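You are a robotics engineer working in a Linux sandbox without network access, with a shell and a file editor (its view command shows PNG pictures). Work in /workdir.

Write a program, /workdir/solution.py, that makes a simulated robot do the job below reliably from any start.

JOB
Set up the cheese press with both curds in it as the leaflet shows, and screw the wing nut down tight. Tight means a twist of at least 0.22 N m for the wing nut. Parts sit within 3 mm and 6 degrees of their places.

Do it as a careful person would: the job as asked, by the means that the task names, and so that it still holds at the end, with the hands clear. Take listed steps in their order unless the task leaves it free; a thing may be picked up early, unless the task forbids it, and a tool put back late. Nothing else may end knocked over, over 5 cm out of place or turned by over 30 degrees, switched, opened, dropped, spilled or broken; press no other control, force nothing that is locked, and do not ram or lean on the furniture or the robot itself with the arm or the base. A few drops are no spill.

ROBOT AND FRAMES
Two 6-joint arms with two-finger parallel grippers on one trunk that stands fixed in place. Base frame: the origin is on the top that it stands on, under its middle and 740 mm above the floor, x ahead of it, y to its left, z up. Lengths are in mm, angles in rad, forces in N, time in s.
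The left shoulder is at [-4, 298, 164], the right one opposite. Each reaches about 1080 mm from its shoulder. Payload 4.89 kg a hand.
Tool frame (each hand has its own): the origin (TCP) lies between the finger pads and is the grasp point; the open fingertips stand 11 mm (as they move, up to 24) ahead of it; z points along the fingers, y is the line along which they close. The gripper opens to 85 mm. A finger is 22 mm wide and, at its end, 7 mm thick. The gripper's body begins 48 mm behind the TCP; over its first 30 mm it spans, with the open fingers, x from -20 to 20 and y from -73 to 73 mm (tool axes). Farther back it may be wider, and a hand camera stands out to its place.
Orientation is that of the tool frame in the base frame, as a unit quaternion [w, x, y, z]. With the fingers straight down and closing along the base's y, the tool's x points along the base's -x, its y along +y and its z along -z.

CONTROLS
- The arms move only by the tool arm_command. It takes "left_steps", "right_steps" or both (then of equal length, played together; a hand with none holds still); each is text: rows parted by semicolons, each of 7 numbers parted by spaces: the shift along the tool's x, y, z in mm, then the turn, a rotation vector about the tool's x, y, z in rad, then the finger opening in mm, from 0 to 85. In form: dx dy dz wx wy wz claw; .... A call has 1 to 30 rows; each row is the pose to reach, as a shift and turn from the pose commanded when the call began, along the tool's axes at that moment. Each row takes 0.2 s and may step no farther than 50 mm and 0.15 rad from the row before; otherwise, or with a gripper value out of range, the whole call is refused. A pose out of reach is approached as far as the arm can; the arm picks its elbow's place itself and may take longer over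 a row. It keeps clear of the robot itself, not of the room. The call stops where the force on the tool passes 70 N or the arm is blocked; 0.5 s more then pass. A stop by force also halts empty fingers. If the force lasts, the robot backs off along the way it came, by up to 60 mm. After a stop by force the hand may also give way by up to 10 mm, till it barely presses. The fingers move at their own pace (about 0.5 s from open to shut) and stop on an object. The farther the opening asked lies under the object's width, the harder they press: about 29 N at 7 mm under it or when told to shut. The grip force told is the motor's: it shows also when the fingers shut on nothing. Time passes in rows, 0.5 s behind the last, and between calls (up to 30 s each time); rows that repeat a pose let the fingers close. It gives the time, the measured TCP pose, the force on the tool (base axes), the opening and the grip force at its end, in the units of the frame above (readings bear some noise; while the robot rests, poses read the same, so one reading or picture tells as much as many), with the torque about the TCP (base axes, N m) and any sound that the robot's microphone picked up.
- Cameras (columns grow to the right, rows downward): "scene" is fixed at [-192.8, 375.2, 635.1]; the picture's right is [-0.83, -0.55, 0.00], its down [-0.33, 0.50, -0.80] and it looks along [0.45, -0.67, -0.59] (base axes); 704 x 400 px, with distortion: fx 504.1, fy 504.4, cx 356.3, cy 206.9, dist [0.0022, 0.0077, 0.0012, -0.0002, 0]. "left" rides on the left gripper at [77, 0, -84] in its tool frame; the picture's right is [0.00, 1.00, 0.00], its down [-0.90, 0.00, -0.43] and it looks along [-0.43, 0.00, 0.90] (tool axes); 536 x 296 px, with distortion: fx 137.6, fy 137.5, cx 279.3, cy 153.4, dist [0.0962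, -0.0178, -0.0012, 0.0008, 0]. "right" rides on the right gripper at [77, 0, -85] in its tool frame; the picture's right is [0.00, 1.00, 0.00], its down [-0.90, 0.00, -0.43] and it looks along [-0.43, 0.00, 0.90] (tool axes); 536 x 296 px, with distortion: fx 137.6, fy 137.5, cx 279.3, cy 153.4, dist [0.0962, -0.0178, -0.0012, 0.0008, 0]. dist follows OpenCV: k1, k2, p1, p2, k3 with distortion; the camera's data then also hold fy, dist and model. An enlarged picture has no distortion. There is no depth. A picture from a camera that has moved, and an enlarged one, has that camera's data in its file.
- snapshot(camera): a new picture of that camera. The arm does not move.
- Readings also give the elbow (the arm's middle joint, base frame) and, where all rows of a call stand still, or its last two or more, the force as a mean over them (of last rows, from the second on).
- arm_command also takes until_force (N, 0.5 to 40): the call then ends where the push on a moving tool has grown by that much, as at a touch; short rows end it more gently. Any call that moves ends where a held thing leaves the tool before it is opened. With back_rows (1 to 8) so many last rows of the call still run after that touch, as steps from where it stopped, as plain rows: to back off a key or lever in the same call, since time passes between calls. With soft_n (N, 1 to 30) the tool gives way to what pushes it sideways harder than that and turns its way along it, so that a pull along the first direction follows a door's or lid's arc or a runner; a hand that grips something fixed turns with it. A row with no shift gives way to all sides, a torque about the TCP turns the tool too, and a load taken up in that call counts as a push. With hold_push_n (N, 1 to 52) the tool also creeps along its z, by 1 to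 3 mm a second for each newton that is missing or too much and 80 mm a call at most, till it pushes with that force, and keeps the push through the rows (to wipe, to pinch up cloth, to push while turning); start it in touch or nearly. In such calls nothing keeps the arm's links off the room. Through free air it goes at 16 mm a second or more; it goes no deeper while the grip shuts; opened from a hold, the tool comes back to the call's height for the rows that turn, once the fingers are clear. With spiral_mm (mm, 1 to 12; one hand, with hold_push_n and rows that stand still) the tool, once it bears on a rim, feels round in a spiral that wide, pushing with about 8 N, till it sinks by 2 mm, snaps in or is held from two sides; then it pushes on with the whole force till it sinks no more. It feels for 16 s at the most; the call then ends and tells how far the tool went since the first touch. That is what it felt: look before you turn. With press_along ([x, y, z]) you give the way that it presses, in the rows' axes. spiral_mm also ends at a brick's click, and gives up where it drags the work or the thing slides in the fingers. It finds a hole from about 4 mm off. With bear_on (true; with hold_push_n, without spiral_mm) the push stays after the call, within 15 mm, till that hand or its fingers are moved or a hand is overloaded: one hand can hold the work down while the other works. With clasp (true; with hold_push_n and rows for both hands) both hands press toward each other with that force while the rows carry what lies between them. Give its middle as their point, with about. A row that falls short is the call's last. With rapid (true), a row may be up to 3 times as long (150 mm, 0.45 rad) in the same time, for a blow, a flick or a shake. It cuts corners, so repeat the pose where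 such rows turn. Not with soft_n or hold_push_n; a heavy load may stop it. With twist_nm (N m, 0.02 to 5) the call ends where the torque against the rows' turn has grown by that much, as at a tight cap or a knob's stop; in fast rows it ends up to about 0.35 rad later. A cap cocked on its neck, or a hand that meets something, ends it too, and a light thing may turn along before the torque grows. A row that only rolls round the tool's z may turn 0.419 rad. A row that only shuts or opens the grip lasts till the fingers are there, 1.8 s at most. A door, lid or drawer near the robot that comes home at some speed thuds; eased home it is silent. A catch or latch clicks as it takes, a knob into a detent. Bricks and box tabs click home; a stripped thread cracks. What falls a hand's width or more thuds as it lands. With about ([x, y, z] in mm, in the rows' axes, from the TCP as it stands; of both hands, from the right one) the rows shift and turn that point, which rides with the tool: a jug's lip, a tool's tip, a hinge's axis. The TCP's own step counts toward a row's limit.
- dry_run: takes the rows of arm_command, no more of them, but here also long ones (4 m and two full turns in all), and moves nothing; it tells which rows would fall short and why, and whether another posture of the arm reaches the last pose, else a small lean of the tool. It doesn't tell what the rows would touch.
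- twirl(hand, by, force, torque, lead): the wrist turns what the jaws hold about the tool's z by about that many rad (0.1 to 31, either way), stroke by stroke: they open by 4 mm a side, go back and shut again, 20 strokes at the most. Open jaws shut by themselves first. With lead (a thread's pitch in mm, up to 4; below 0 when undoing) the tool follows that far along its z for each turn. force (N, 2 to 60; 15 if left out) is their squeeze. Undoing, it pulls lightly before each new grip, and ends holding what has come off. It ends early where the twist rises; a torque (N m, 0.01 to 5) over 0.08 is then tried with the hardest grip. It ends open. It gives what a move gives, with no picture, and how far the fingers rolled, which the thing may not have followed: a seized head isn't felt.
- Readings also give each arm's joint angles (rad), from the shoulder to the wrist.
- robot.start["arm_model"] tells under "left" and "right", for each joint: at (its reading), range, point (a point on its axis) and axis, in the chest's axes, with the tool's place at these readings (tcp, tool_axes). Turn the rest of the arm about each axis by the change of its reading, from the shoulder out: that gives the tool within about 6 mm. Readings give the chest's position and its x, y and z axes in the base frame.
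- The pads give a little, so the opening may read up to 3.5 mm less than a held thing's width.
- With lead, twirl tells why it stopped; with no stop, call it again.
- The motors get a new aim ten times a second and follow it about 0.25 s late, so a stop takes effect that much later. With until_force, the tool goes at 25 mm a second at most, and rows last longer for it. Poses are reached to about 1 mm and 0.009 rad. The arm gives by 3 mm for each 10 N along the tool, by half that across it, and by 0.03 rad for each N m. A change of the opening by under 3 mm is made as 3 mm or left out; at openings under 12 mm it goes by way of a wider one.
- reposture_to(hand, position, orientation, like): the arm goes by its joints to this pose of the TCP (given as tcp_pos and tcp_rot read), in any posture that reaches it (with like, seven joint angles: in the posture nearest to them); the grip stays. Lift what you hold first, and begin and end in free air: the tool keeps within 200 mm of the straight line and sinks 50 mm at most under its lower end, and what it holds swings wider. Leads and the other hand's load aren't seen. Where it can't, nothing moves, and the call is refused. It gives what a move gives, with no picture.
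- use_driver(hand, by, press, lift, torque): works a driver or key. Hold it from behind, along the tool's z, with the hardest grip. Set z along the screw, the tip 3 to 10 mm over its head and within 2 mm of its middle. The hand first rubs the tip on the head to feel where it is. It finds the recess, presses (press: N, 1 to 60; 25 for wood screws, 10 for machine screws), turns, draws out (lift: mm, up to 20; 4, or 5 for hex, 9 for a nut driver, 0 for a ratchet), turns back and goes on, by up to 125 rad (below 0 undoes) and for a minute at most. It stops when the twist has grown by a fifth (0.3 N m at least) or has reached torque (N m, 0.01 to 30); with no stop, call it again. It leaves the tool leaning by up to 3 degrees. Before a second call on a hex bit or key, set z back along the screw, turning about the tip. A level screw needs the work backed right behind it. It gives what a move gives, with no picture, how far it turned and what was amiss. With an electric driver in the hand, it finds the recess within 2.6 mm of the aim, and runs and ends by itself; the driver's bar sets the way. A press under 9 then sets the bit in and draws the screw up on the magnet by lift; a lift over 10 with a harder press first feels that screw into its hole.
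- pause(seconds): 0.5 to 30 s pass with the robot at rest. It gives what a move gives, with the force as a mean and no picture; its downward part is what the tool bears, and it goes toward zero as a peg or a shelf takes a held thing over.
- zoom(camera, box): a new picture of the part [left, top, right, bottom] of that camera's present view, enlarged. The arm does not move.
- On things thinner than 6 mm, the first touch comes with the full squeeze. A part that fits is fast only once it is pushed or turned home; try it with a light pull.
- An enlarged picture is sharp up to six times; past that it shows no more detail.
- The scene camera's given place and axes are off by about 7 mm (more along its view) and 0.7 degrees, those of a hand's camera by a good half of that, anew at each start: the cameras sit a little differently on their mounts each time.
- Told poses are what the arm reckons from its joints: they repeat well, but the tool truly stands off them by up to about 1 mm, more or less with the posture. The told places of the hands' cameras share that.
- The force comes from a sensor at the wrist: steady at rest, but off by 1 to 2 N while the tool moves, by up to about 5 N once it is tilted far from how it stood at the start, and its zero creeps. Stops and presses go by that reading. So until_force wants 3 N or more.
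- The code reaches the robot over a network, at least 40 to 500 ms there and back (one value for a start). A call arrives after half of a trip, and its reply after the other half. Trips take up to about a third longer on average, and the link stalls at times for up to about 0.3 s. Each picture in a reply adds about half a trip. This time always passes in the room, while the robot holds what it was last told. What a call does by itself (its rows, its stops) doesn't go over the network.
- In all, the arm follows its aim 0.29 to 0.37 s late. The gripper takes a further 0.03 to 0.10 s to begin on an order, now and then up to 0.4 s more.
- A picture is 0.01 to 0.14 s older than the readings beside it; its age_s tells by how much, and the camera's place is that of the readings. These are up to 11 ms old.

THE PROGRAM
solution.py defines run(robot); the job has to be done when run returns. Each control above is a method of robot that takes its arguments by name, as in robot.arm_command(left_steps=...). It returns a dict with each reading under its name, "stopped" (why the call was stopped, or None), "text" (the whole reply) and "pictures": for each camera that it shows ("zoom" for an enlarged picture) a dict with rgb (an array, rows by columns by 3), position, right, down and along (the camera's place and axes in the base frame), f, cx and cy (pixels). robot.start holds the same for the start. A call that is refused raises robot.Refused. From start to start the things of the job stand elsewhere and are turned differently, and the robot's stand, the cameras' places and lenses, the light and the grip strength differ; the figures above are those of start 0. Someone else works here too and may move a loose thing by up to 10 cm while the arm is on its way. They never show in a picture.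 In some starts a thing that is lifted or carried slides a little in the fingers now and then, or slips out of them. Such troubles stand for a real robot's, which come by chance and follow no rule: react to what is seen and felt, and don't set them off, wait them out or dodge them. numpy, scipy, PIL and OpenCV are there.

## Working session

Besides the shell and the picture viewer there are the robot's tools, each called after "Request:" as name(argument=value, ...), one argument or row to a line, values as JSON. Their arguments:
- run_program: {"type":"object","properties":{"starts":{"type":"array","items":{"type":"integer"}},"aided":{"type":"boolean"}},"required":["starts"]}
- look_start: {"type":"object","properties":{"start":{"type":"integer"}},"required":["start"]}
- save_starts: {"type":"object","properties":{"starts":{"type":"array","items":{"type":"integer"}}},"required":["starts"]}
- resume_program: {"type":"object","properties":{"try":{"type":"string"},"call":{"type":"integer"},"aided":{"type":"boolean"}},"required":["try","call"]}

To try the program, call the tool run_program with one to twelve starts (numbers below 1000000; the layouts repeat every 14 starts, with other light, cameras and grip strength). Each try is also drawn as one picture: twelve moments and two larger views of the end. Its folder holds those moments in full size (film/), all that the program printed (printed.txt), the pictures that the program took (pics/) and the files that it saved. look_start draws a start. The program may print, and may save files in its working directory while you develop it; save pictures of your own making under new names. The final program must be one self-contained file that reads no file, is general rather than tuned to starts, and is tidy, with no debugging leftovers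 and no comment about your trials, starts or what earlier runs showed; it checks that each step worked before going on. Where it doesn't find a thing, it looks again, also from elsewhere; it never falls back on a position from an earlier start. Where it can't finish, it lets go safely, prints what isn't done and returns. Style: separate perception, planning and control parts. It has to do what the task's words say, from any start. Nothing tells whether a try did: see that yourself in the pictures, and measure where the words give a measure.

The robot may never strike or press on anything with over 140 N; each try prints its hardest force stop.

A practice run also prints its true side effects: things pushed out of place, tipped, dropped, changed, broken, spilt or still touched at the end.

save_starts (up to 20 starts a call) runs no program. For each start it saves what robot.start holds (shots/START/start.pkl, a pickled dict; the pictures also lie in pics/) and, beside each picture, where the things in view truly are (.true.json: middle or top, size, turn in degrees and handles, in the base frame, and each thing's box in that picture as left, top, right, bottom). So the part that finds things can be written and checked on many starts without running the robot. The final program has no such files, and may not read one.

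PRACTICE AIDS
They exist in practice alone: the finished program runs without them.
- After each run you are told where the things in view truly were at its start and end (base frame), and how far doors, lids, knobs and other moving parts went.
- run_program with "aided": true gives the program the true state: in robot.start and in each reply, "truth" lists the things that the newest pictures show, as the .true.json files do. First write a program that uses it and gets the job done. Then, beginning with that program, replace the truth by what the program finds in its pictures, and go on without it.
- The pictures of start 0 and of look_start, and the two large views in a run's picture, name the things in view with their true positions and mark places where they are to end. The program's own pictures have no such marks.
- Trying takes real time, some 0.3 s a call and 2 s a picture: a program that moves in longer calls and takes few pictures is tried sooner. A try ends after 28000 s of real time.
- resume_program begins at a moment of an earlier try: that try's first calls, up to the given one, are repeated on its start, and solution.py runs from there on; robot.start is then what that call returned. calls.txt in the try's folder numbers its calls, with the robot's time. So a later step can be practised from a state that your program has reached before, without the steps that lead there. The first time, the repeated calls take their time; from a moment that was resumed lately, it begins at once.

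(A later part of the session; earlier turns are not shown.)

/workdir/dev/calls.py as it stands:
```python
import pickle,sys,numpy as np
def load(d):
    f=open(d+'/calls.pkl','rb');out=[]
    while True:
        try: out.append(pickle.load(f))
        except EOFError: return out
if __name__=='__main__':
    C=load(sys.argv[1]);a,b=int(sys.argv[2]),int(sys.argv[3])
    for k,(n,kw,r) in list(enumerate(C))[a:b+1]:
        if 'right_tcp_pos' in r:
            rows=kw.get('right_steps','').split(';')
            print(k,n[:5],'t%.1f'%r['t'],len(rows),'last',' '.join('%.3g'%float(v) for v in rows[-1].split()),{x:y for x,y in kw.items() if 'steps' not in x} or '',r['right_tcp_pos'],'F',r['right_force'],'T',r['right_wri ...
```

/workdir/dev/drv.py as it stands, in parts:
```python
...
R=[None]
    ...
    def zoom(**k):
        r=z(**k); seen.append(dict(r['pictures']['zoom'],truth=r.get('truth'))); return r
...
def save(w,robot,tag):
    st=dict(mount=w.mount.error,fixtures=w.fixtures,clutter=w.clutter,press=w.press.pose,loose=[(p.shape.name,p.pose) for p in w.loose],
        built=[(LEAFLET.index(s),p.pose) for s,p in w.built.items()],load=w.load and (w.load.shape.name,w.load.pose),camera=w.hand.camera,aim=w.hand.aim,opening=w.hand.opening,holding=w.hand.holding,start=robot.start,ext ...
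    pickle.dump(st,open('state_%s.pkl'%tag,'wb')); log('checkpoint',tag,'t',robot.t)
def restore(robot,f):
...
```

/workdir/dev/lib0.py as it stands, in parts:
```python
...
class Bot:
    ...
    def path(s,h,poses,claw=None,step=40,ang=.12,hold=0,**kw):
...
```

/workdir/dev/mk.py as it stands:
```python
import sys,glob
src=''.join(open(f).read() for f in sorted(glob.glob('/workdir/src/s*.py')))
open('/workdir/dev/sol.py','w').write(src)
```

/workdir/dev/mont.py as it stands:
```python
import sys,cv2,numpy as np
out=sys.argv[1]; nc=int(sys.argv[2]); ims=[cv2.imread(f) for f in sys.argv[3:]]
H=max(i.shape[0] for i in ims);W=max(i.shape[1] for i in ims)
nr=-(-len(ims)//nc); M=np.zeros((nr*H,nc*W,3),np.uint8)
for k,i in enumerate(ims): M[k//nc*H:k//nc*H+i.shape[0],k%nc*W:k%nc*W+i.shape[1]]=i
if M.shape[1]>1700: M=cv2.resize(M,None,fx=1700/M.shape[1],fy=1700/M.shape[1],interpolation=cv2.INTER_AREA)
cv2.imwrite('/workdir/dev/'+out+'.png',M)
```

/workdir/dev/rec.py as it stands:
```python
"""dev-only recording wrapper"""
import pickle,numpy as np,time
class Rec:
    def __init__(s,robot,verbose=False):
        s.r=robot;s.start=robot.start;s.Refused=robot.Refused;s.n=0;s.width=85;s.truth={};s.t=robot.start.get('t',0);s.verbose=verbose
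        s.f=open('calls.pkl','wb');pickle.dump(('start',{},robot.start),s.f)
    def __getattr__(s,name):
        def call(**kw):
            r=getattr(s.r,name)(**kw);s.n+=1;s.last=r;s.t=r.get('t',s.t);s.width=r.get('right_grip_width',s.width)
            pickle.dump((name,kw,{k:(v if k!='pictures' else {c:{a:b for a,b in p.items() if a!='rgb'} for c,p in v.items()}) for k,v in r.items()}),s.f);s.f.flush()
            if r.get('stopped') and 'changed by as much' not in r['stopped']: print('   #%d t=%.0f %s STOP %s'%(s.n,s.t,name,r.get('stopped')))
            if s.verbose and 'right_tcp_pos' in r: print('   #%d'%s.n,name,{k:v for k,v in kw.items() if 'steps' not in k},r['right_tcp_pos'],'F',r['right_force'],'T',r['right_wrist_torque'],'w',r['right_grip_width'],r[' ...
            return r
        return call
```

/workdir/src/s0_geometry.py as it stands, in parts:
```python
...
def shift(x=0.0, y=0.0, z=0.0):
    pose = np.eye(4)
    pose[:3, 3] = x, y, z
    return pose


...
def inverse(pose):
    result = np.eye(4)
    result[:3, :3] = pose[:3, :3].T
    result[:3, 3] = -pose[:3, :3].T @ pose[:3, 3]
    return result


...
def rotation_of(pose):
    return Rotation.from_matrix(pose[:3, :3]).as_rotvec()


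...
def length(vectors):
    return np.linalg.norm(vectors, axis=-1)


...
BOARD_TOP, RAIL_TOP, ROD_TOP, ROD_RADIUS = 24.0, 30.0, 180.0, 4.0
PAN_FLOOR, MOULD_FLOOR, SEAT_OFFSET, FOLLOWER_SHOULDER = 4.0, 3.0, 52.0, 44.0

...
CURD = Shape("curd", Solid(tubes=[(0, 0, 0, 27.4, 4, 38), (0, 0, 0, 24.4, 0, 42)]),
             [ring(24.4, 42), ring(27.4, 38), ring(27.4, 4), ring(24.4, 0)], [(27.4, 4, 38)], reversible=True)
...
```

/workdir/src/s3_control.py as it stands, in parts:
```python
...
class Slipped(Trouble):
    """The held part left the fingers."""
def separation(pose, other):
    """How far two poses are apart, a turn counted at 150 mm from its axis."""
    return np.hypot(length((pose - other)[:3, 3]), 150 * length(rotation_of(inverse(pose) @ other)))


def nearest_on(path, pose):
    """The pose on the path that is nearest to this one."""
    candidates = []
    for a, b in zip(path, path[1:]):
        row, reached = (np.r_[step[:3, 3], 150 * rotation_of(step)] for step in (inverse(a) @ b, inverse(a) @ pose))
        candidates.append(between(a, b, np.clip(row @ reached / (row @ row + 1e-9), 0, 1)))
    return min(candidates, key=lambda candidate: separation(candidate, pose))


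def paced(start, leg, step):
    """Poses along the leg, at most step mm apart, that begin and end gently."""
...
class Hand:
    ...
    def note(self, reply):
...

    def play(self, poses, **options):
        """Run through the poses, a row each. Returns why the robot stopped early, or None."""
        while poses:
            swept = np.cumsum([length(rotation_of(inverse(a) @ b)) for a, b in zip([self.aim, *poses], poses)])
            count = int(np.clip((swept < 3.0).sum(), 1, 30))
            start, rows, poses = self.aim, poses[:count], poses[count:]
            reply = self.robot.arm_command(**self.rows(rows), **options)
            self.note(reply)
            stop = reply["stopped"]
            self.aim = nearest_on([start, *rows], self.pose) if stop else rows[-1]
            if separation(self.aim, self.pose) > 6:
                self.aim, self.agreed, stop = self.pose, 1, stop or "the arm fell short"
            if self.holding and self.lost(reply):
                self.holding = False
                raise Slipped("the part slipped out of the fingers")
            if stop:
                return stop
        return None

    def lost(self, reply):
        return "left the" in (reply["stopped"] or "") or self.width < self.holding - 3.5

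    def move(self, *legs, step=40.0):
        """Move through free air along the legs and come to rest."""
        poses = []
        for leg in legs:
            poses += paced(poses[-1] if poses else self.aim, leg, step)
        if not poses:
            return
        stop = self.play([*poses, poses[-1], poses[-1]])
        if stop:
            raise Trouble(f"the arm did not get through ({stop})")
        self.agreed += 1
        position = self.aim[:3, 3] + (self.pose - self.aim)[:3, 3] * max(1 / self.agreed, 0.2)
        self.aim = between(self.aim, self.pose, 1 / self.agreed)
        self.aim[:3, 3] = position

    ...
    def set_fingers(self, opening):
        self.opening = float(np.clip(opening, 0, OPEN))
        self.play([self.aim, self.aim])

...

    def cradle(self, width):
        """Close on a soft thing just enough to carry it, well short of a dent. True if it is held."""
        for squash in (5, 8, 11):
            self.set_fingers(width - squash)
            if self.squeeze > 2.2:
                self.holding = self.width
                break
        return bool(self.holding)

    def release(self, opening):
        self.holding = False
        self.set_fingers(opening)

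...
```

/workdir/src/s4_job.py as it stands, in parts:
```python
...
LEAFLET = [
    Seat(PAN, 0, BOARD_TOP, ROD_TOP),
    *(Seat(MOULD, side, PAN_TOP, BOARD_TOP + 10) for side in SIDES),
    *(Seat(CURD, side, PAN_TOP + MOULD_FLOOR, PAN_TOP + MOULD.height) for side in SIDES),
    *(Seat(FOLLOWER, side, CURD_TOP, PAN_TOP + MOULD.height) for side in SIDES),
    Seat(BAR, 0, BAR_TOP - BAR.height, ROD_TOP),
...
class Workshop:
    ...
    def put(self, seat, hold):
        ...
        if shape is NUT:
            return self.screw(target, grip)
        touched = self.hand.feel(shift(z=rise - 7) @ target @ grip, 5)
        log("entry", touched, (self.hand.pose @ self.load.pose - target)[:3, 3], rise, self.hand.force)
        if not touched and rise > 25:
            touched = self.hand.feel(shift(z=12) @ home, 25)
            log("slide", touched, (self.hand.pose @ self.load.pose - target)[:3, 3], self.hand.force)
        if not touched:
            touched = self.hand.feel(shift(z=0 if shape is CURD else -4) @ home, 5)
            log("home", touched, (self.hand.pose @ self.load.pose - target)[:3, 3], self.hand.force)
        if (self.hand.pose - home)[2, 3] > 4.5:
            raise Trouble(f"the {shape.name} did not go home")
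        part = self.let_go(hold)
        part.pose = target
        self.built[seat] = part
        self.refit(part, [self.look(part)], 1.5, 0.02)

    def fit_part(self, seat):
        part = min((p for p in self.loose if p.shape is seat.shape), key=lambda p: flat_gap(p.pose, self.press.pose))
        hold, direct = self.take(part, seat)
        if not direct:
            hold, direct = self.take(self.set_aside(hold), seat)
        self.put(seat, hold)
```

```bash
cd /workdir; head -14 runs/011_start9/printed.txt; python3 dev/calls.py runs/011_start9 110 116;cd dev; python3 -c "
from calls import load
C=load('../runs/011_start9');print(C[114][2]['text'][-900:]);print([l for k in (113,114,115,116) for l in C[k][2]['text'].split('\n') if not l.startswith(('left','right','chest'))])"; cd ../runs/011_start9; ls film
```

```text
[#43] mount [-1.44  1.68 -1.22] [-3.37 -0.01  4.89] 0.65 6 [ 366.26 -181.87  178.54] [ 366.4  -181.53   -0.26]
[#43] checkpoint survey t 74.80
[#43] grasp Hold(width=2, opening=16, point=(30, 41, 13), bite=2.4, cost=0) 180.00 0.65 True
[#47] refit whey pan 2 [-1.01 -0.36 -1.61] 0.54 0.00 0.72
[#52] load whey pan [1.21 0.92 0.92] [ 1.7   0.05 -0.19] 0.71
[#56] refit rod 2 [-0.01 -0.51 -0.27] 0.00 0.00 0.76
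[#57] refit press base 1 [-0.36  0.75 -0.75] 0.02 0.00 0.77
[#59] load whey pan [0.01 0.3  0.33] [ 0.75 -0.08  0.1 ] 0.69
[#61] entry False [ -0.23  -0.09 149.24] 156.00 [ 0.  -0.4 -1.4]
[#62] slide False [-0.23  0.01 12.24] [ 0.3  0.1 -1.2]
[#63] home True [-0.09 -0.04 -0.87] [0.2 0.2 0.6]
[#66] refit whey pan 1 [-0.88  0.83 -0.65] 0.23 0.68 0.70
[#66] checkpoint 0 t 121.70
[#66] real 48.81
111 arm_c t211.6 4 last 1.03 1.18 10.4 -5e-05 -5e-05 2e-05 76  [245.3, -31.4, 84.1] F [0.3, 0.0, 0.1] T [-0.01, 0.03, 0.02] w 77.5 0.0 
112 arm_c t214.4 10 last 0.00362 -0.054 34.9 -4e-05 -4e-05 2e-05 76 {'until_force': 4.0} [245.4, -31.6, 49.0] F [0.5, 0.2, 0.4] T [-0.04, 0.07, 0.01] w 77.5 0.2 
113 arm_c t215.9 2 last 0 0 0 0 0 0 50  [245.6, -31.7, 49.6] F [0.3, 0.3, 2.1] T [-0.03, 0.02, 0.01] w 50.4 1.3 
114 arm_c t217.4 2 last 0 0 0 0 0 0 47  [245.6, -31.8, 48.8] F [0.4, 0.0, -0.9] T [-0.01, 0.05, 0.01] w 48.1 1.9 stopped in row 2 (
115 arm_c t219.1 2 last 0 0 0 0 0 0 44  [245.7, -31.6, 48.5] F [-0.6, -0.5, 2.4] T [-0.05, 0.02, 0.0] w 44.8 6.7 stopped in row 2 (
116 arm_c t220.2 5 last 0 0 -16 0 0 0 44  [245.6, -31.8, 59.9] F [0.3, 0.1, -1.5] T [-0.03, 0.05, 0.0] w 44.8 2.3 stopped in row 3 (
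]
left_tcp_rot: [0.001, -0.248, 0.969, 0.001]
left_force: [-0.1, 0.3, -0.5]
left_mean force: [0.04, -0.12, -0.51]
left_wrist_torque: [0.02, -0.02, 0.05]
left_grip_width: 85.1
left_grip_force: 0.1
left_joint angles: [-0.97, -0.269, 0.0, 1.614, 1.349, 1.571, -0.469]
left_elbow: [1.9, 323.1, 573.8]
right_tcp_pos: [245.6, -31.8, 48.8]
right_tcp_rot: [-0.001, -0.318, 0.948, -0.002]
right_force: [0.4, 0.0, -0.9]
right_mean force: [0.34, 0.0, 1.33]
right_wrist_torque: [-0.01, 0.05, 0.01]
right_grip_width: 48.1
right_grip_force: 1.9
right_joint angles: [0.81, 0.122, 0.0, 2.299, 2.416, 1.574, 0.162]
right_elbow: [91.1, -378.1, 585.9]
right joints allow a turn about the tool's z of: [2.793, -3.142]
chest position: [0.1, -0.1, 163.9]
chest axes: [[1.0, 0.0, 0.0], [0.0, 1.0, 0.0], [0.0, 0.0, 1.0]]
stopped in row 2 (right hand): the held thing left the tool; the commanded pose is now the measured one
['t: 215.9', 't: 217.4', 'stopped in row 2 (right hand): the held thing left the tool; the commanded pose is now the measured one', 't: 219.1', 'stopped in row 2 (right hand): the held thing left the tool; the commanded pose is now the measured one', 't: 220.2', 'stopped in row 3 (right hand): the held thing left the tool; the commanded pose is now the measured one']
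00_0s.png
01_20s.png
02_33s.png
03_50s.png
04_64s.png
05_87s.png
06_102s.png
07_128s.png
08_145s.png
09_172s.png
10_194s.png
11_220s.png
```

View /workdir/runs/011_start9/film.png

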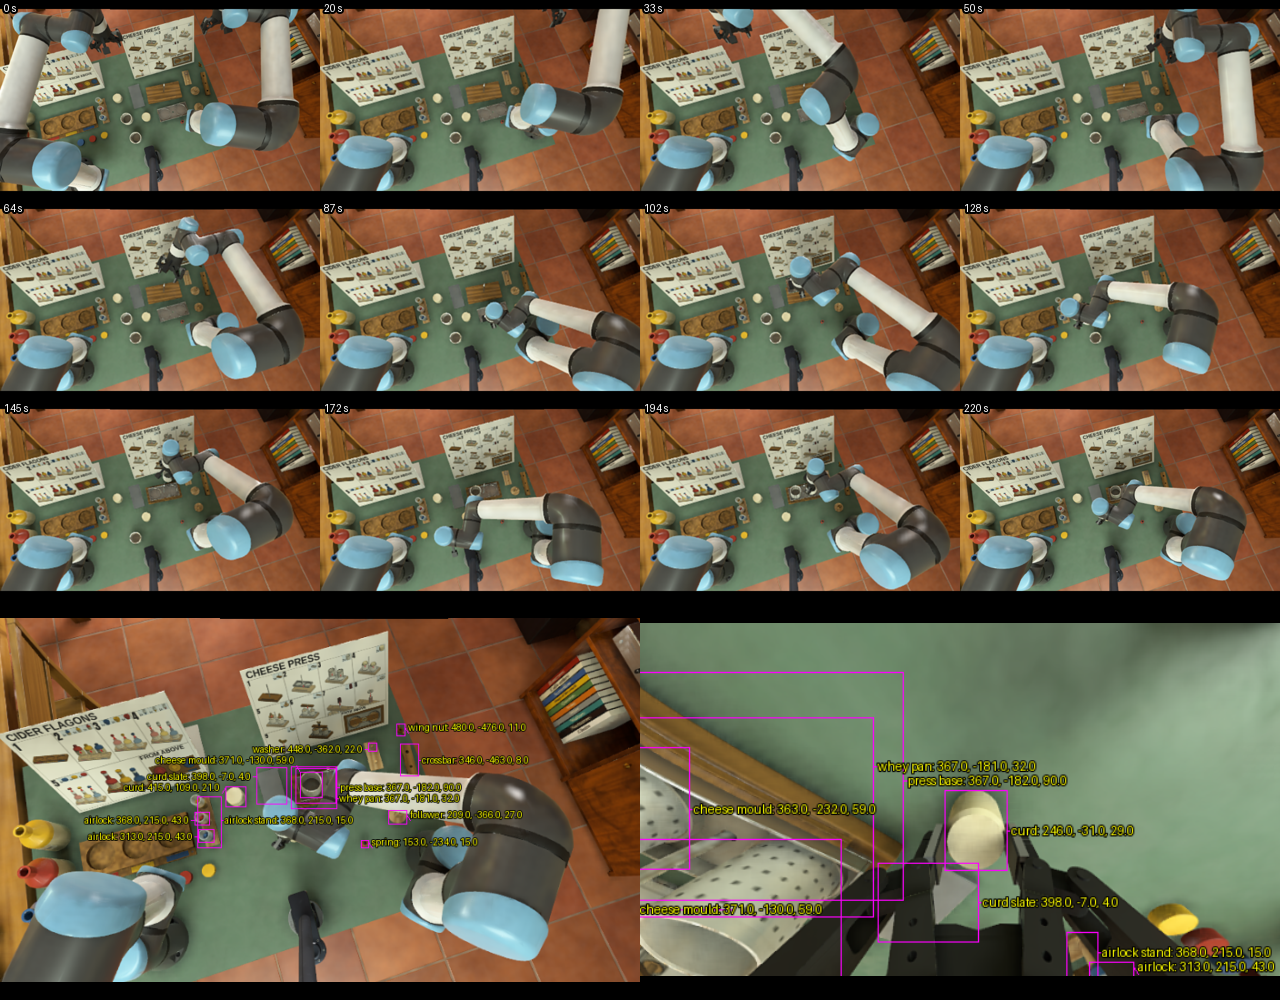

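```bash
cd /workdir; cat > solution.py <<'E'
import sys; sys.path.insert(0,'/workdir/dev')
from drv import *
def run(robot):
    robot=R[0]=Rec(robot,verbose=True)
    def cmd(rows,**k): return robot.arm_command(right_steps=';'.join('0 0 %g 0 0 0 %g'%r for r in rows),**k)
    def z(): 
        r=robot.zoom(camera='right',box=[170,80,390,202]);print([t['centre'] for t in r['truth'] if t['name']=='curd'])
    z()
    o=50
    cmd([(0,56)]*2);z()
    cmd([(0,o)]*4);z()
    for k in range(3): robot.pause(seconds=.5)
    cmd([(-1,o),(-3,o),(-6,o),(-10,o),(-10,o)]);z()
    robot.pause(seconds=5);z()
    cmd([(-20,o),(-60,o),(-100,o),(-120,o),(-120,o)]);z()
    robot.pause(seconds=20);z()
E
```

```text
(no output)
```

Request:
resume_program(
  try="011_start9",
  call=112,
  aided=true,
)

```text
start 9: the program ran to its end; ended at 254 s after 16 calls; force stops 0; side effects: press curd2 is still touched; picture: runs/012_start9/film.png
truly, at the start (base frame, mm): press base middle [367.0, -182.0, 90.0], turned -95.0 degrees; whey pan middle [230.0, -200.0, 8.0], turned -92.0 degrees; cheese mould middle [143.0, 61.0, 31.0], turned 161.0 degrees; curd middle [415.0, 109.0, 21.0], turned 141.0 degrees; follower middle [209.0, -366.0, 27.0], turned 158.0 degrees; cheese mould middle [268.0, 84.0, 31.0], turned -83.0 degrees; curd middle [247.0, -32.0, 21.0], turned 67.0 degrees; follower middle [319.0, -381.0, 27.0], turned -79.0 degrees; crossbar middle [346.0, -463.0, 8.0], turned 173.0 degrees; spring middle [153.0, -234.0, 15.0], turned 13.0 degrees; washer middle [448.0, -362.0, 22.0], turned -95.0 degrees; wing nut middle [480.0, -476.0, 11.0], turned 8.0 degrees; peg block middle [422.0, -360.0, 13.0], turned -5.0 degrees; cheese pressing frame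 leaflet middle [612.0, -237.0, 133.0], turned -90.0 degrees; airlock middle [423.0, 215.0, 43.0], turned -90.0 degrees; curd slate middle [398.0, -7.0, 4.0], turned -90.0 degrees
truly, at the end (base frame, mm): press base middle [367.0, -182.0, 90.0], turned -95.0 degrees; whey pan middle [367.0, -181.0, 32.0], turned -95.0 degrees; cheese mould middle [363.0, -232.0, 59.0], turned -156.0 degrees; curd middle [415.0, 109.0, 21.0], turned 141.0 degrees; follower middle [209.0, -366.0, 27.0], turned 158.0 degrees; cheese mould middle [371.0, -130.0, 59.0], turned 161.0 degrees; curd middle [246.0, -31.0, 151.0], turned 66.0 degrees; follower middle [319.0, -381.0, 27.0], turned -79.0 degrees; crossbar middle [346.0, -463.0, 8.0], turned 173.0 degrees; spring middle [153.0, -234.0, 15.0], turned 13.0 degrees; washer middle [448.0, -362.0, 22.0], turned -95.0 degrees; wing nut middle [480.0, -476.0, 11.0], turned 8.0 degrees; curd slate middle [398.0, -7.0, 4.0], turned -90.0 degrees; airlock middle [313.0, 215.0, 43.0], turned -90.0 degrees; airlock middle [368.0, 215.0, 43.0], turned -90.0 degrees; airlock stand middle [368.0, 215.0, 15.0], turned -90.0 degrees
[[415.0, 109.0, 21.0], [247.0, -32.0, 21.0]]
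   #2 arm_command {} [245.5, -31.8, 49.1] F [0.5, 0.1, 0.4] T [-0.02, 0.08, 0.0] w 55.7 0.0
[[415.0, 109.0, 21.0], [246.0, -32.0, 21.0]]
   #4 arm_command {} [245.6, -31.8, 49.5] F [0.3, 0.2, 1.4] T [-0.05, 0.02, 0.0] w 50.4 1.9
[[415.0, 109.0, 21.0], [246.0, -31.0, 21.0]]
   #6 pause {'seconds': 0.5} [245.6, -31.8, 49.5] F [0.6, 0.1, 1.3] T [0.0, 0.06, 0.0] w 50.4 2.1
   #7 pause {'seconds': 0.5} [245.6, -31.8, 49.5] F [0.3, 0.1, 1.7] T [-0.01, 0.02, -0.01] w 50.4 1.5
   #8 pause {'seconds': 0.5} [245.6, -31.8, 49.5] F [0.5, 0.1, 1.5] T [-0.01, 0.04, 0.01] w 50.4 1.3
   #9 arm_command {} [245.5, -31.8, 58.9] F [0.6, 0.1, -1.8] T [-0.02, 0.1, 0.0] w 50.4 1.8
[[415.0, 109.0, 21.0], [246.0, -31.0, 31.0]]
   #11 pause {'seconds': 5} [245.6, -31.8, 58.9] F [0.7, 0.3, -1.8] T [-0.06, 0.1, -0.01] w 50.4 2.5
[[415.0, 109.0, 21.0], [246.0, -31.0, 31.0]]
   #13 arm_command {} [245.7, -31.7, 179.6] F [0.7, 0.6, -1.5] T [-0.09, 0.09, -0.01] w 50.4 2.1
[[415.0, 109.0, 21.0], [246.0, -31.0, 151.0]]
   #15 pause {'seconds': 20} [245.7, -31.7, 179.4] F [0.9, 0.0, -1.8] T [-0.02, 0.12, -0.01] w 50.4 1.6
[[415.0, 109.0, 21.0], [246.0, -31.0, 151.0]]
```

```bash
cd /workdir; cat > solution.py <<'E'
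import sys; sys.path.insert(0,'/workdir/dev')
from drv import *
def run(robot):
    robot=R[0]=Rec(robot,verbose=True)
    def cmd(rows,**k): return robot.arm_command(right_steps=';'.join('0 0 %g 0 0 0 %g'%r for r in rows),**k)
    def z(): 
        r=robot.zoom(camera='right',box=[170,80,390,202]);print([t['centre'] for t in r['truth'] if t['name']=='curd'])
    for o in (53,52,51,48,47,46):
        print(o)
        cmd([(0,o)]*10)
        cmd([(-1,o),(-3,o),(-6,o),(-10,o),(-10,o)]);
        robot.pause(seconds=4);z()
        r=robot.last
        cmd([(5,o),(9,o),(10,o),(10,o)])
        cmd([(0,70)]*2)
E
```

```text
(no output)
```

Request:
resume_program(
  try="011_start9",
  call=112,
  aided=true,
)

```text
start 9: the program ran to its end; ended at 291 s after 36 calls; force stops 0; side effects: press curd2 broken; picture: runs/013_start9/film.png
truly, at the start (base frame, mm): press base middle [367.0, -182.0, 90.0], turned -95.0 degrees; whey pan middle [230.0, -200.0, 8.0], turned -92.0 degrees; cheese mould middle [143.0, 61.0, 31.0], turned 161.0 degrees; curd middle [415.0, 109.0, 21.0], turned 141.0 degrees; follower middle [209.0, -366.0, 27.0], turned 158.0 degrees; cheese mould middle [268.0, 84.0, 31.0], turned -83.0 degrees; curd middle [247.0, -32.0, 21.0], turned 67.0 degrees; follower middle [319.0, -381.0, 27.0], turned -79.0 degrees; crossbar middle [346.0, -463.0, 8.0], turned 173.0 degrees; spring middle [153.0, -234.0, 15.0], turned 13.0 degrees; washer middle [448.0, -362.0, 22.0], turned -95.0 degrees; wing nut middle [480.0, -476.0, 11.0], turned 8.0 degrees; peg block middle [422.0, -360.0, 13.0], turned -5.0 degrees; cheese pressing frame leaflet middle [612.0, -237.0, 133.0], turned -90.0 degrees; airlock middle [423.0, 215.0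, 43.0], turned -90.0 degrees; curd slate middle [398.0, -7.0, 4.0], turned -90.0 degrees
truly, at the end (base frame, mm): press base middle [367.0, -182.0, 90.0], turned -95.0 degrees; whey pan middle [367.0, -181.0, 32.0], turned -95.0 degrees; cheese mould middle [363.0, -232.0, 59.0], turned -156.0 degrees; curd middle [415.0, 109.0, 21.0], turned 141.0 degrees; follower middle [209.0, -366.0, 27.0], turned 158.0 degrees; cheese mould middle [371.0, -130.0, 59.0], turned 161.0 degrees; curd middle [246.0, -31.0, 21.0], turned 64.0 degrees; crossbar middle [346.0, -463.0, 8.0], turned 173.0 degrees; spring middle [153.0, -234.0, 15.0], turned 13.0 degrees; washer middle [448.0, -362.0, 22.0], turned -95.0 degrees; wing nut middle [480.0, -476.0, 11.0], turned 8.0 degrees; curd slate middle [398.0, -7.0, 4.0], turned -90.0 degrees; airlock middle [313.0, 215.0, 43.0], turned -90.0 degrees; airlock middle [368.0, 215.0, 43.0], turned -90.0 degrees; airlock stand middle [368.0, 215.0, 15.0], turned -90.0 degrees; dust cap middle [218.0, 245.0, 7.0], turned -90.0 degrees
0.0, 1.8] T [0.01, 0.11, 0.0] w 52.4 1.3
   #12 arm_command {} [245.6, -31.7, 48.7] F [0.5, -0.1, -0.1] T [0.0, 0.06, 0.02] w 70.5 0.1
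51
   #13 t=242 arm_command STOP stopped in row 4 (right hand): the held thing left the tool; the commanded pose is now the measured one
   #13 arm_command {} [245.9, -31.9, 49.2] F [0.4, 0.0, -0.7] T [-0.02, 0.05, 0.02] w 51.1 1.6
   #14 arm_command {} [245.6, -31.8, 59.1] F [0.2, -0.1, -1.4] T [0.0, 0.04, 0.0] w 51.1 1.1
   #15 pause {'seconds': 4} [245.6, -31.8, 59.1] F [0.4, -0.1, -1.5] T [0.01, 0.04, 0.0] w 51.1 1.0
[[415.0, 109.0, 21.0], [246.0, -31.0, 31.0]]
   #17 arm_command {} [246.3, -31.4, 49.4] F [0.2, 0.2, -0.3] T [-0.06, 0.06, 0.01] w 51.1 0.6
   #18 arm_command {} [246.3, -31.4, 49.3] F [0.4, 0.0, -0.2] T [-0.02, 0.05, 0.02] w 69.9 0.1
48
   #19 arm_command {} [246.2, -31.3, 50.2] F [0.3, 0.1, 3.1] T [0.01, 0.07, 0.02] w 46.7 5.2
   #20 arm_command {} [245.7, -31.8, 59.0] F [0.7, 0.1, -1.8] T [-0.01, 0.08, 0.0] w 46.7 4.4
   #21 pause {'seconds': 4} [245.7, -31.7, 59.1] F [0.4, 0.0, -1.6] T [-0.01, 0.05, -0.01] w 46.7 4.6
[[415.0, 109.0, 21.0], [246.0, -31.0, 30.0]]
   #23 arm_command {} [246.1, -31.3, 50.2] F [0.1, -0.1, 1.6] T [-0.07, 0.1, 0.02] w 46.7 4.7
   #24 arm_command {} [245.9, -31.3, 49.2] F [1.0, 0.1, 0.4] T [-0.02, 0.14, 0.0] w 70.9 0.1
47
   #25 arm_command {} [246.2, -31.2, 50.0] F [-0.1, -0.3, 3.5] T [-0.05, 0.1, 0.03] w 46.4 5.5
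   #26 arm_command {} [246.2, -31.4, 59.1] F [0.3, -0.1, -1.7] T [0.01, 0.04, 0.0] w 46.0 4.7
   #27 pause {'seconds': 4} [246.3, -31.3, 59.1] F [0.0, -0.4, -1.1] T [0.05, 0.0, 0.0] w 46.0 5.4
[[415.0, 109.0, 21.0], [246.0, -31.0, 30.0]]
   #29 arm_command {} [246.2, -32.2, 50.2] F [0.8, 0.9, 1.6] T [0.03, 0.06, 0.01] w 46.4 5.7
   #30 arm_command {} [246.1, -32.2, 49.1] F [0.6, 0.2, 0.1] T [-0.04, 0.08, 0.01] w 69.9 0.0
46
   #31 t=281 arm_command STOP stopped in row 7 (right hand): the held thing left the tool; the commanded pose is now the measured one
   #31 arm_command {} [245.9, -31.9, 49.1] F [0.7, 0.2, -1.0] T [-0.04, 0.1, 0.02] w 46.7 2.2
   #32 arm_command {} [246.0, -31.6, 58.6] F [0.1, -0.3, -1.7] T [0.04, 0.01, 0.0] w 46.7 1.8
   #33 pause {'seconds': 4} [246.0, -31.6, 58.6] F [0.4, -0.3, -1.9] T [0.05, 0.05, 0.01] w 46.7 1.7
[[415.0, 109.0, 21.0], [246.0, -32.0, 31.0]]
   #35 arm_command {} [246.2, -31.4, 48.7] F [0.7, -0.3, 0.0] T [0.01, 0.11, 0.02] w 46.7 1.4
   #36 arm_command {} [246.2, -31.4, 48.7] F [0.7, -0.1, 0.0] T [0.02, 0.09, 0.0] w 70.9 0.1
```

```bash
cd /workdir; head -20 runs/013_start9/printed.txt; ls runs/013_start9/pics; cd runs/013_start9; python3 ../../dev/mont.py a 3 pics/*zoom.png
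```

```text
53
   #1 arm_command {} [245.5, -31.9, 49.3] F [0.1, 0.3, 0.7] T [-0.07, 0.04, 0.0] w 53.2 0.8
   #2 arm_command {} [245.3, -32.0, 59.2] F [0.4, 0.2, -0.4] T [-0.04, 0.07, -0.02] w 52.8 0.1
   #3 pause {'seconds': 4} [245.3, -32.0, 59.2] F [0.3, -0.3, -0.6] T [0.04, 0.04, -0.01] w 52.8 0.0
[[415.0, 109.0, 21.0], [246.0, -32.0, 21.0]]
   #5 arm_command {} [245.7, -32.1, 49.4] F [0.2, -0.2, 0.7] T [-0.04, 0.04, 0.01] w 52.8 1.4
   #6 arm_command {} [245.7, -32.0, 49.2] F [0.2, 0.1, -0.2] T [-0.03, 0.03, 0.02] w 69.9 0.2
52
   #7 arm_command {} [245.8, -32.0, 49.4] F [0.3, 0.1, 0.8] T [-0.01, 0.04, 0.01] w 52.4 1.0
   #8 arm_command {} [245.6, -32.2, 58.8] F [0.7, 0.1, -1.7] T [-0.03, 0.11, -0.01] w 52.4 0.7
   #9 pause {'seconds': 4} [245.6, -32.1, 59.1] F [0.4, 0.2, -0.6] T [-0.03, 0.05, -0.01] w 52.1 0.0
[[415.0, 109.0, 21.0], [246.0, -31.0, 21.0]]
   #11 arm_command {} [245.7, -31.7, 50.1] F [0.8, 0.0, 1.8] T [0.01, 0.11, 0.0] w 52.4 1.3
   #12 arm_command {} [245.6, -31.7, 48.7] F [0.5, -0.1, -0.1] T [0.0, 0.06, 0.02] w 70.5 0.1
51
   #13 t=242 arm_command STOP stopped in row 4 (right hand): the held thing left the tool; the commanded pose is now the measured one
   #13 arm_command {} [245.9, -31.9, 49.2] F [0.4, 0.0, -0.7] T [-0.02, 0.05, 0.02] w 51.1 1.6
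   #14 arm_command {} [245.6, -31.8, 59.1] F [0.2, -0.1, -1.4] T [0.0, 0.04, 0.0] w 51.1 1.1
   #15 pause {'seconds': 4} [245.6, -31.8, 59.1] F [0.4, -0.1, -1.5] T [0.01, 0.04, 0.0] w 51.1 1.0
[[415.0, 109.0, 21.0], [246.0, -31.0, 31.0]]
145_zoom.json
145_zoom.png
152_zoom.json
152_zoom.png
158_zoom.json
158_zoom.png
165_zoom.json
165_zoom.png
172_zoom.json
172_zoom.png
179_zoom.json
179_zoom.png
```

View /workdir/dev/a.png

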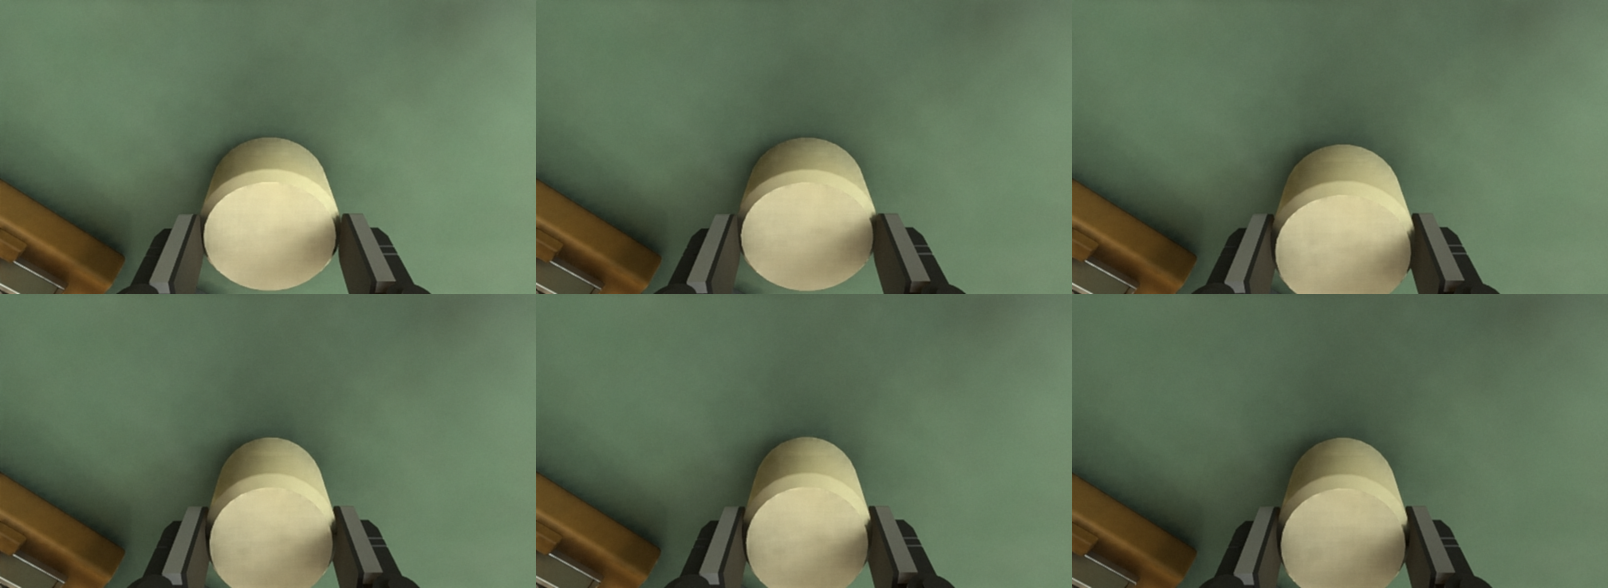

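```bash
cd /workdir; python3 - <<'E'
def sub(f,a,b,n=1):
    s=open(f).read(); assert a in s,(f,a); open(f,'w').write(s.replace(a,b,n))
c='src/s3_control.py'
s=open(c).read()
a=s.index("    def play(");b=s.index("    def move(")
s=s[:a]+'''    def play(self, poses, **options):
        """Run through the poses, a row each. Returns why the robot stopped early, or None."""
        while poses:
            swept = np.cumsum([length(rotation_of(inverse(a) @ b)) for a, b in zip([self.aim, *poses], poses)])
            count = int(np.clip((swept < 3.0).sum(), 1, 30))
            start, rows, poses = self.aim, poses[:count], poses[count:]
            reply = self.robot.arm_command(**self.rows(rows), **options)
            self.note(reply)
            stop = reply["stopped"]
            row, self.aim = nearest_on([start, *rows], self.pose) if stop else (count, rows[-1])
            if "now the measured" in (stop or "") or separation(self.aim, self.pose) > 6:
                self.aim, self.agreed, stop = self.pose, 1, stop or "the arm fell short"
            if self.holding and self.width < self.holding - 2:
                self.holding = False
                raise Slipped("the part slipped out of the fingers")
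            if stop and "left the tool" in stop:   # a light grip sets this off too; a picture will tell
                rest = [*rows[row:], *poses]
                poses = [*paced(self.aim, rest[:1], 20.0), *rest[1:]]
            elif stop:
                return stop
        return None

'''+s[b:]
a=s.index("    def cradle(");b=s.index("    def release(")
s=s[:a]+'''    def cradle(self, width):
        """Close on a soft thing just enough to carry it, well short of a dent. True if that was done."""
        for _ in range(4):
            self.set_fingers(width - 5.3)
            if self.width < width - 4.2:
                self.holding = self.width
                break
            self.set_fingers(width + 2)
        return bool(self.holding)

'''+s[b:]
s=s.replace('''    """The pose on the path that is nearest to this one."""''','''    """The stretch of the path that passes nearest to the pose, and the nearest pose on it."""''')
s=s.replace("return min(candidates, key=lambda candidate: separation(candidate, pose))","return min(enumerate(candidates), key=lambda candidate: separation(candidate[1], pose))")
open(c,'w').write(s)
sub('src/s0_geometry.py',"= 4.0, 3.0, 52.0, 44.0","= 4.0, 3.0, 52.0, 44.0")
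sub('src/s4_job.py',"shift(z=0 if shape is CURD else -4) @ home, 5)","shift(z=0 if shape is CURD else -4) @ home, 5, 3)")
E
python3 dev/mk.py
cat > solution.py <<'E'
import sys; sys.path.insert(0,'/workdir/dev')
from drv import *
def run(robot):
    robot=R[0]=Rec(robot,verbose=False); robot.n=106
    w=restore(robot,'/workdir/runs/011_start9/state_2.pkl')
    for k,seat in enumerate(LEAFLET[:-1]):
        if seat in w.built: continue
        t=time.time()
        w.fit_part(seat); save(w,robot,k)
E
```

```text
(no output)
```

Request:
resume_program(
  try="011_start9",
  call=106,
  aided=true,
)

```text
start 9: the program crashed; ended at 373 s after 82 calls; force stops 0; side effects: press follower1 is still touched; press base is still touched; picture: runs/014_start9/film.png
truly, at the start (base frame, mm): press base middle [367.0, -182.0, 90.0], turned -95.0 degrees; whey pan middle [230.0, -200.0, 8.0], turned -92.0 degrees; cheese mould middle [143.0, 61.0, 31.0], turned 161.0 degrees; curd middle [415.0, 109.0, 21.0], turned 141.0 degrees; follower middle [209.0, -366.0, 27.0], turned 158.0 degrees; cheese mould middle [268.0, 84.0, 31.0], turned -83.0 degrees; curd middle [247.0, -32.0, 21.0], turned 67.0 degrees; follower middle [319.0, -381.0, 27.0], turned -79.0 degrees; crossbar middle [346.0, -463.0, 8.0], turned 173.0 degrees; spring middle [153.0, -234.0, 15.0], turned 13.0 degrees; washer middle [448.0, -362.0, 22.0], turned -95.0 degrees; wing nut middle [480.0, -476.0, 11.0], turned 8.0 degrees; peg block middle [422.0, -360.0, 13.0], turned -5.0 degrees; cheese pressing frame leaflet middle [612.0, -237.0, 133.0], turned -90.0 degrees; airlock middle [423.0, 215.0, 43.0], turned -90.0 degrees; curd slate middle [398.0, -7.0, 4.0],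 turned -90.0 degrees
truly, at the end (base frame, mm): press base middle [367.0, -182.0, 90.0], turned -95.0 degrees; whey pan middle [367.0, -181.0, 32.0], turned -95.0 degrees; cheese mould middle [361.0, -234.0, 59.0], turned -155.0 degrees; curd middle [362.0, -235.0, 52.0], turned 146.0 degrees; follower middle [362.0, -234.0, 126.0], turned -111.0 degrees; cheese mould middle [370.0, -130.0, 59.0], turned 161.0 degrees; follower middle [370.0, -129.0, 100.0], turned 10.0 degrees; crossbar middle [346.0, -463.0, 8.0], turned 173.0 degrees; spring middle [153.0, -234.0, 15.0], turned 13.0 degrees; washer middle [448.0, -362.0, 22.0], turned -95.0 degrees; wing nut middle [480.0, -476.0, 11.0], turned 8.0 degrees; peg block middle [422.0, -360.0, 13.0], turned -5.0 degrees; cheese pressing frame leaflet middle [612.0, -237.0, 133.0], turned -90.0 degrees; curd slate middle [398.0, -7.0, 4.0], turned -90.0 degrees; stoneware flagon middle [343.0, 672.0, 68.0], turned -82.0 degrees; stoneware flagon middle [458.0, 672.0, 68.0], turned -102.0 degrees
 0.5  0.3 -0.9]
[#124] slide False [-0.04 -0.35 41.56] [ 0.4  0.  -1. ]
[#125] home False [ 0.16 -0.25 29.66] [ 0.4  0.  -0.4]
[#128] refit curd 1 [1.16 0.91 0.15] 0.00 0.35 0.74
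[#128] checkpoint 3 t 245.40
[#128] grasp Hold(width=55, opening=76, point=(0, 0, 35), bite=5, cost=0.0) 180.00 0.26 True
[#132] refit curd 2 [-0.55 -0.09 -0.91] 0.00 0.00 0.77
[#137] load curd [-0.78  1.85  0.91] [ 0.17 -1.06  0.  ] 0.39
[#141] refit cheese mould 2 [ 0.15  0.36 -0.38] 0.00 0.35 0.69
[#143] load curd [-0.17  0.2  -0.  ] [ 0.02 -0.33  0.  ] 0.43
[#145] entry False [ 0.27  0.21 52.61] 59.00 [ 0.5  0.  -0.9]
[#146] slide False [ 0.27  0.21 42.01] [ 0.  -0.2 -0.4]
[#147] home False [ 0.07  0.11 29.71] [ 0.3  0.1 -1. ]
[#150] refit curd 1 [ 0.11 -3.4  -0.29] -0.00 0.38 0.74
[#150] checkpoint 4 t 288.80
[#150] grasp Hold(width=22, opening=44, point=(0, 0, 34), bite=10, cost=0.0) 180.00 0.36 True
[#154] refit follower 2 [-0.67 -0.19 -0.98] 0.00 0.00 0.68
[#159] load follower [-0.29  0.08  0.23] [ 0.04 -0.58  0.  ] 0.60
[#163] refit cheese mould 2 [ 0.16 -0.29  0.14] 0.00 0.28 0.73
[#165] load follower [-0.06 -0.04  0.15] [-0.07  0.11 -0.  ] 0.72
[#167] entry False [ 0.15 -0.29  9.75] 17.00 [ 0.7 -0.1 -0.2]
[#168] home True [ 0.15  0.41 -2.15] [-0.1 -0.6  0.1]
[#171] refit follower 1 [-0.47  1.03 -1.  ] 0.00 0.24 0.66
[#171] checkpoint 5 t 334.50
[#171] grasp Hold(width=22, opening=44, point=(0, 0, 34), bite=10, cost=0.0) 154.22 1.71 True
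[#176] refit follower 2 [-0.06  0.33 -1.2 ] 0.00 0.00 0.67
[#181] load follower [0.29 0.09 0.39] [-0.04 -0.   -0.  ] 0.49
[#185] refit cheese mould 2 [-0.92 -1.14 -0.55] 0.00 0.35 0.67
[#187] load follower [-1.04  0.04  0.8 ] [ 0.03 -0.35 -0.  ] 0.45
Traceback (most recent call last):
  File "solution.py", line 9, in run
    w.fit_part(seat); save(w,robot,k)
    ~~~~~~~~~~^^^^^^
  File "/workdir/dev/sol.py", line 1286, in fit_part
    self.put(seat, hold)
    ~~~~~~~~^^^^^^^^^^^^
  File "/workdir/dev/sol.py", line 1263, in put
    self.hand.move([shift(z=rise + 4) @ target @ grip], step=15.0)
    ~~~~~~~~~~~~~~^^^^^^^^^^^^^^^^^^^^^^^^^^^^^^^^^^^^^^^^^^^^^^^^
  File "/workdir/dev/sol.py", line 974, in move
    raise Trouble(f"the arm did not get through ({stop})")
sol.Trouble: the arm did not get through (the arm fell short)
```

```bash
cd /workdir; head -8 runs/014_start9/printed.txt; python3 dev/calls.py runs/014_start9 76 82; cd runs/014_start9;  python3 ../../dev/mont.py a 2 v137*jpg v150*jpg v165*jpg v171*jpg v181*jpg v187*jpg film/11*
```

```text
[#106] grasp Hold(width=55, opening=76, point=(0, 0, 35), bite=5, cost=0.0) 180.00 0.26 True
[#110] refit curd 2 [-1.21 -0.01 -0.77] 0.00 0.00 0.80
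[#115] load curd [-0.72 -1.7   0.82] [-0.23 -0.57 -0.  ] 0.41
[#119] refit cheese mould 2 [ 0.1  -0.28 -0.55] 0.00 0.28 0.67
[#121] load curd [ 0.04 -0.32  0.08] [-0.01 -0.13 -0.  ] 0.44
[#123] entry False [ 0.06 -0.15 52.26] 59.00 [ 0.5  0.3 -0.9]
[#124] slide False [-0.04 -0.35 41.56] [ 0.4  0.  -1. ]
[#125] home False [ 0.16 -0.25 29.66] [ 0.4  0.  -0.4]
76 arm_c t362.6 16 last 104 -19.7 -228 -0.699 0.00388 -1.44 14  [354.0, -226.7, 222.1] F [0.0, -0.8, -1.2] T [0.05, -0.02, 0.03] w 22.0 34.6 
78 arm_c t366.4 13 last 30.3 150 63.8 3e-05 7e-05 6e-05 14  [469.4, -130.9, 151.7] F [0.4, -0.7, -0.8] T [0.05, 0.04, 0.02] w 22.0 34.3 
80 arm_c t370.8 15 last -1.13 -149 3.17 3e-05 7e-05 6e-05 14  [357.4, -229.1, 151.7] F [3.6, -7.2, 7.6] T [0.6, 0.0, -0.18] w 22.0 34.2 
82 arm_c t372.8 4 last 4.63 -0.145 6.93 0.00073 0.00607 -0.00045 14  [357.8, -229.7, 145.8] F [5.6, -12.6, 15.4] T [1.16, 0.01, -0.37] w 22.0 34.5 
```

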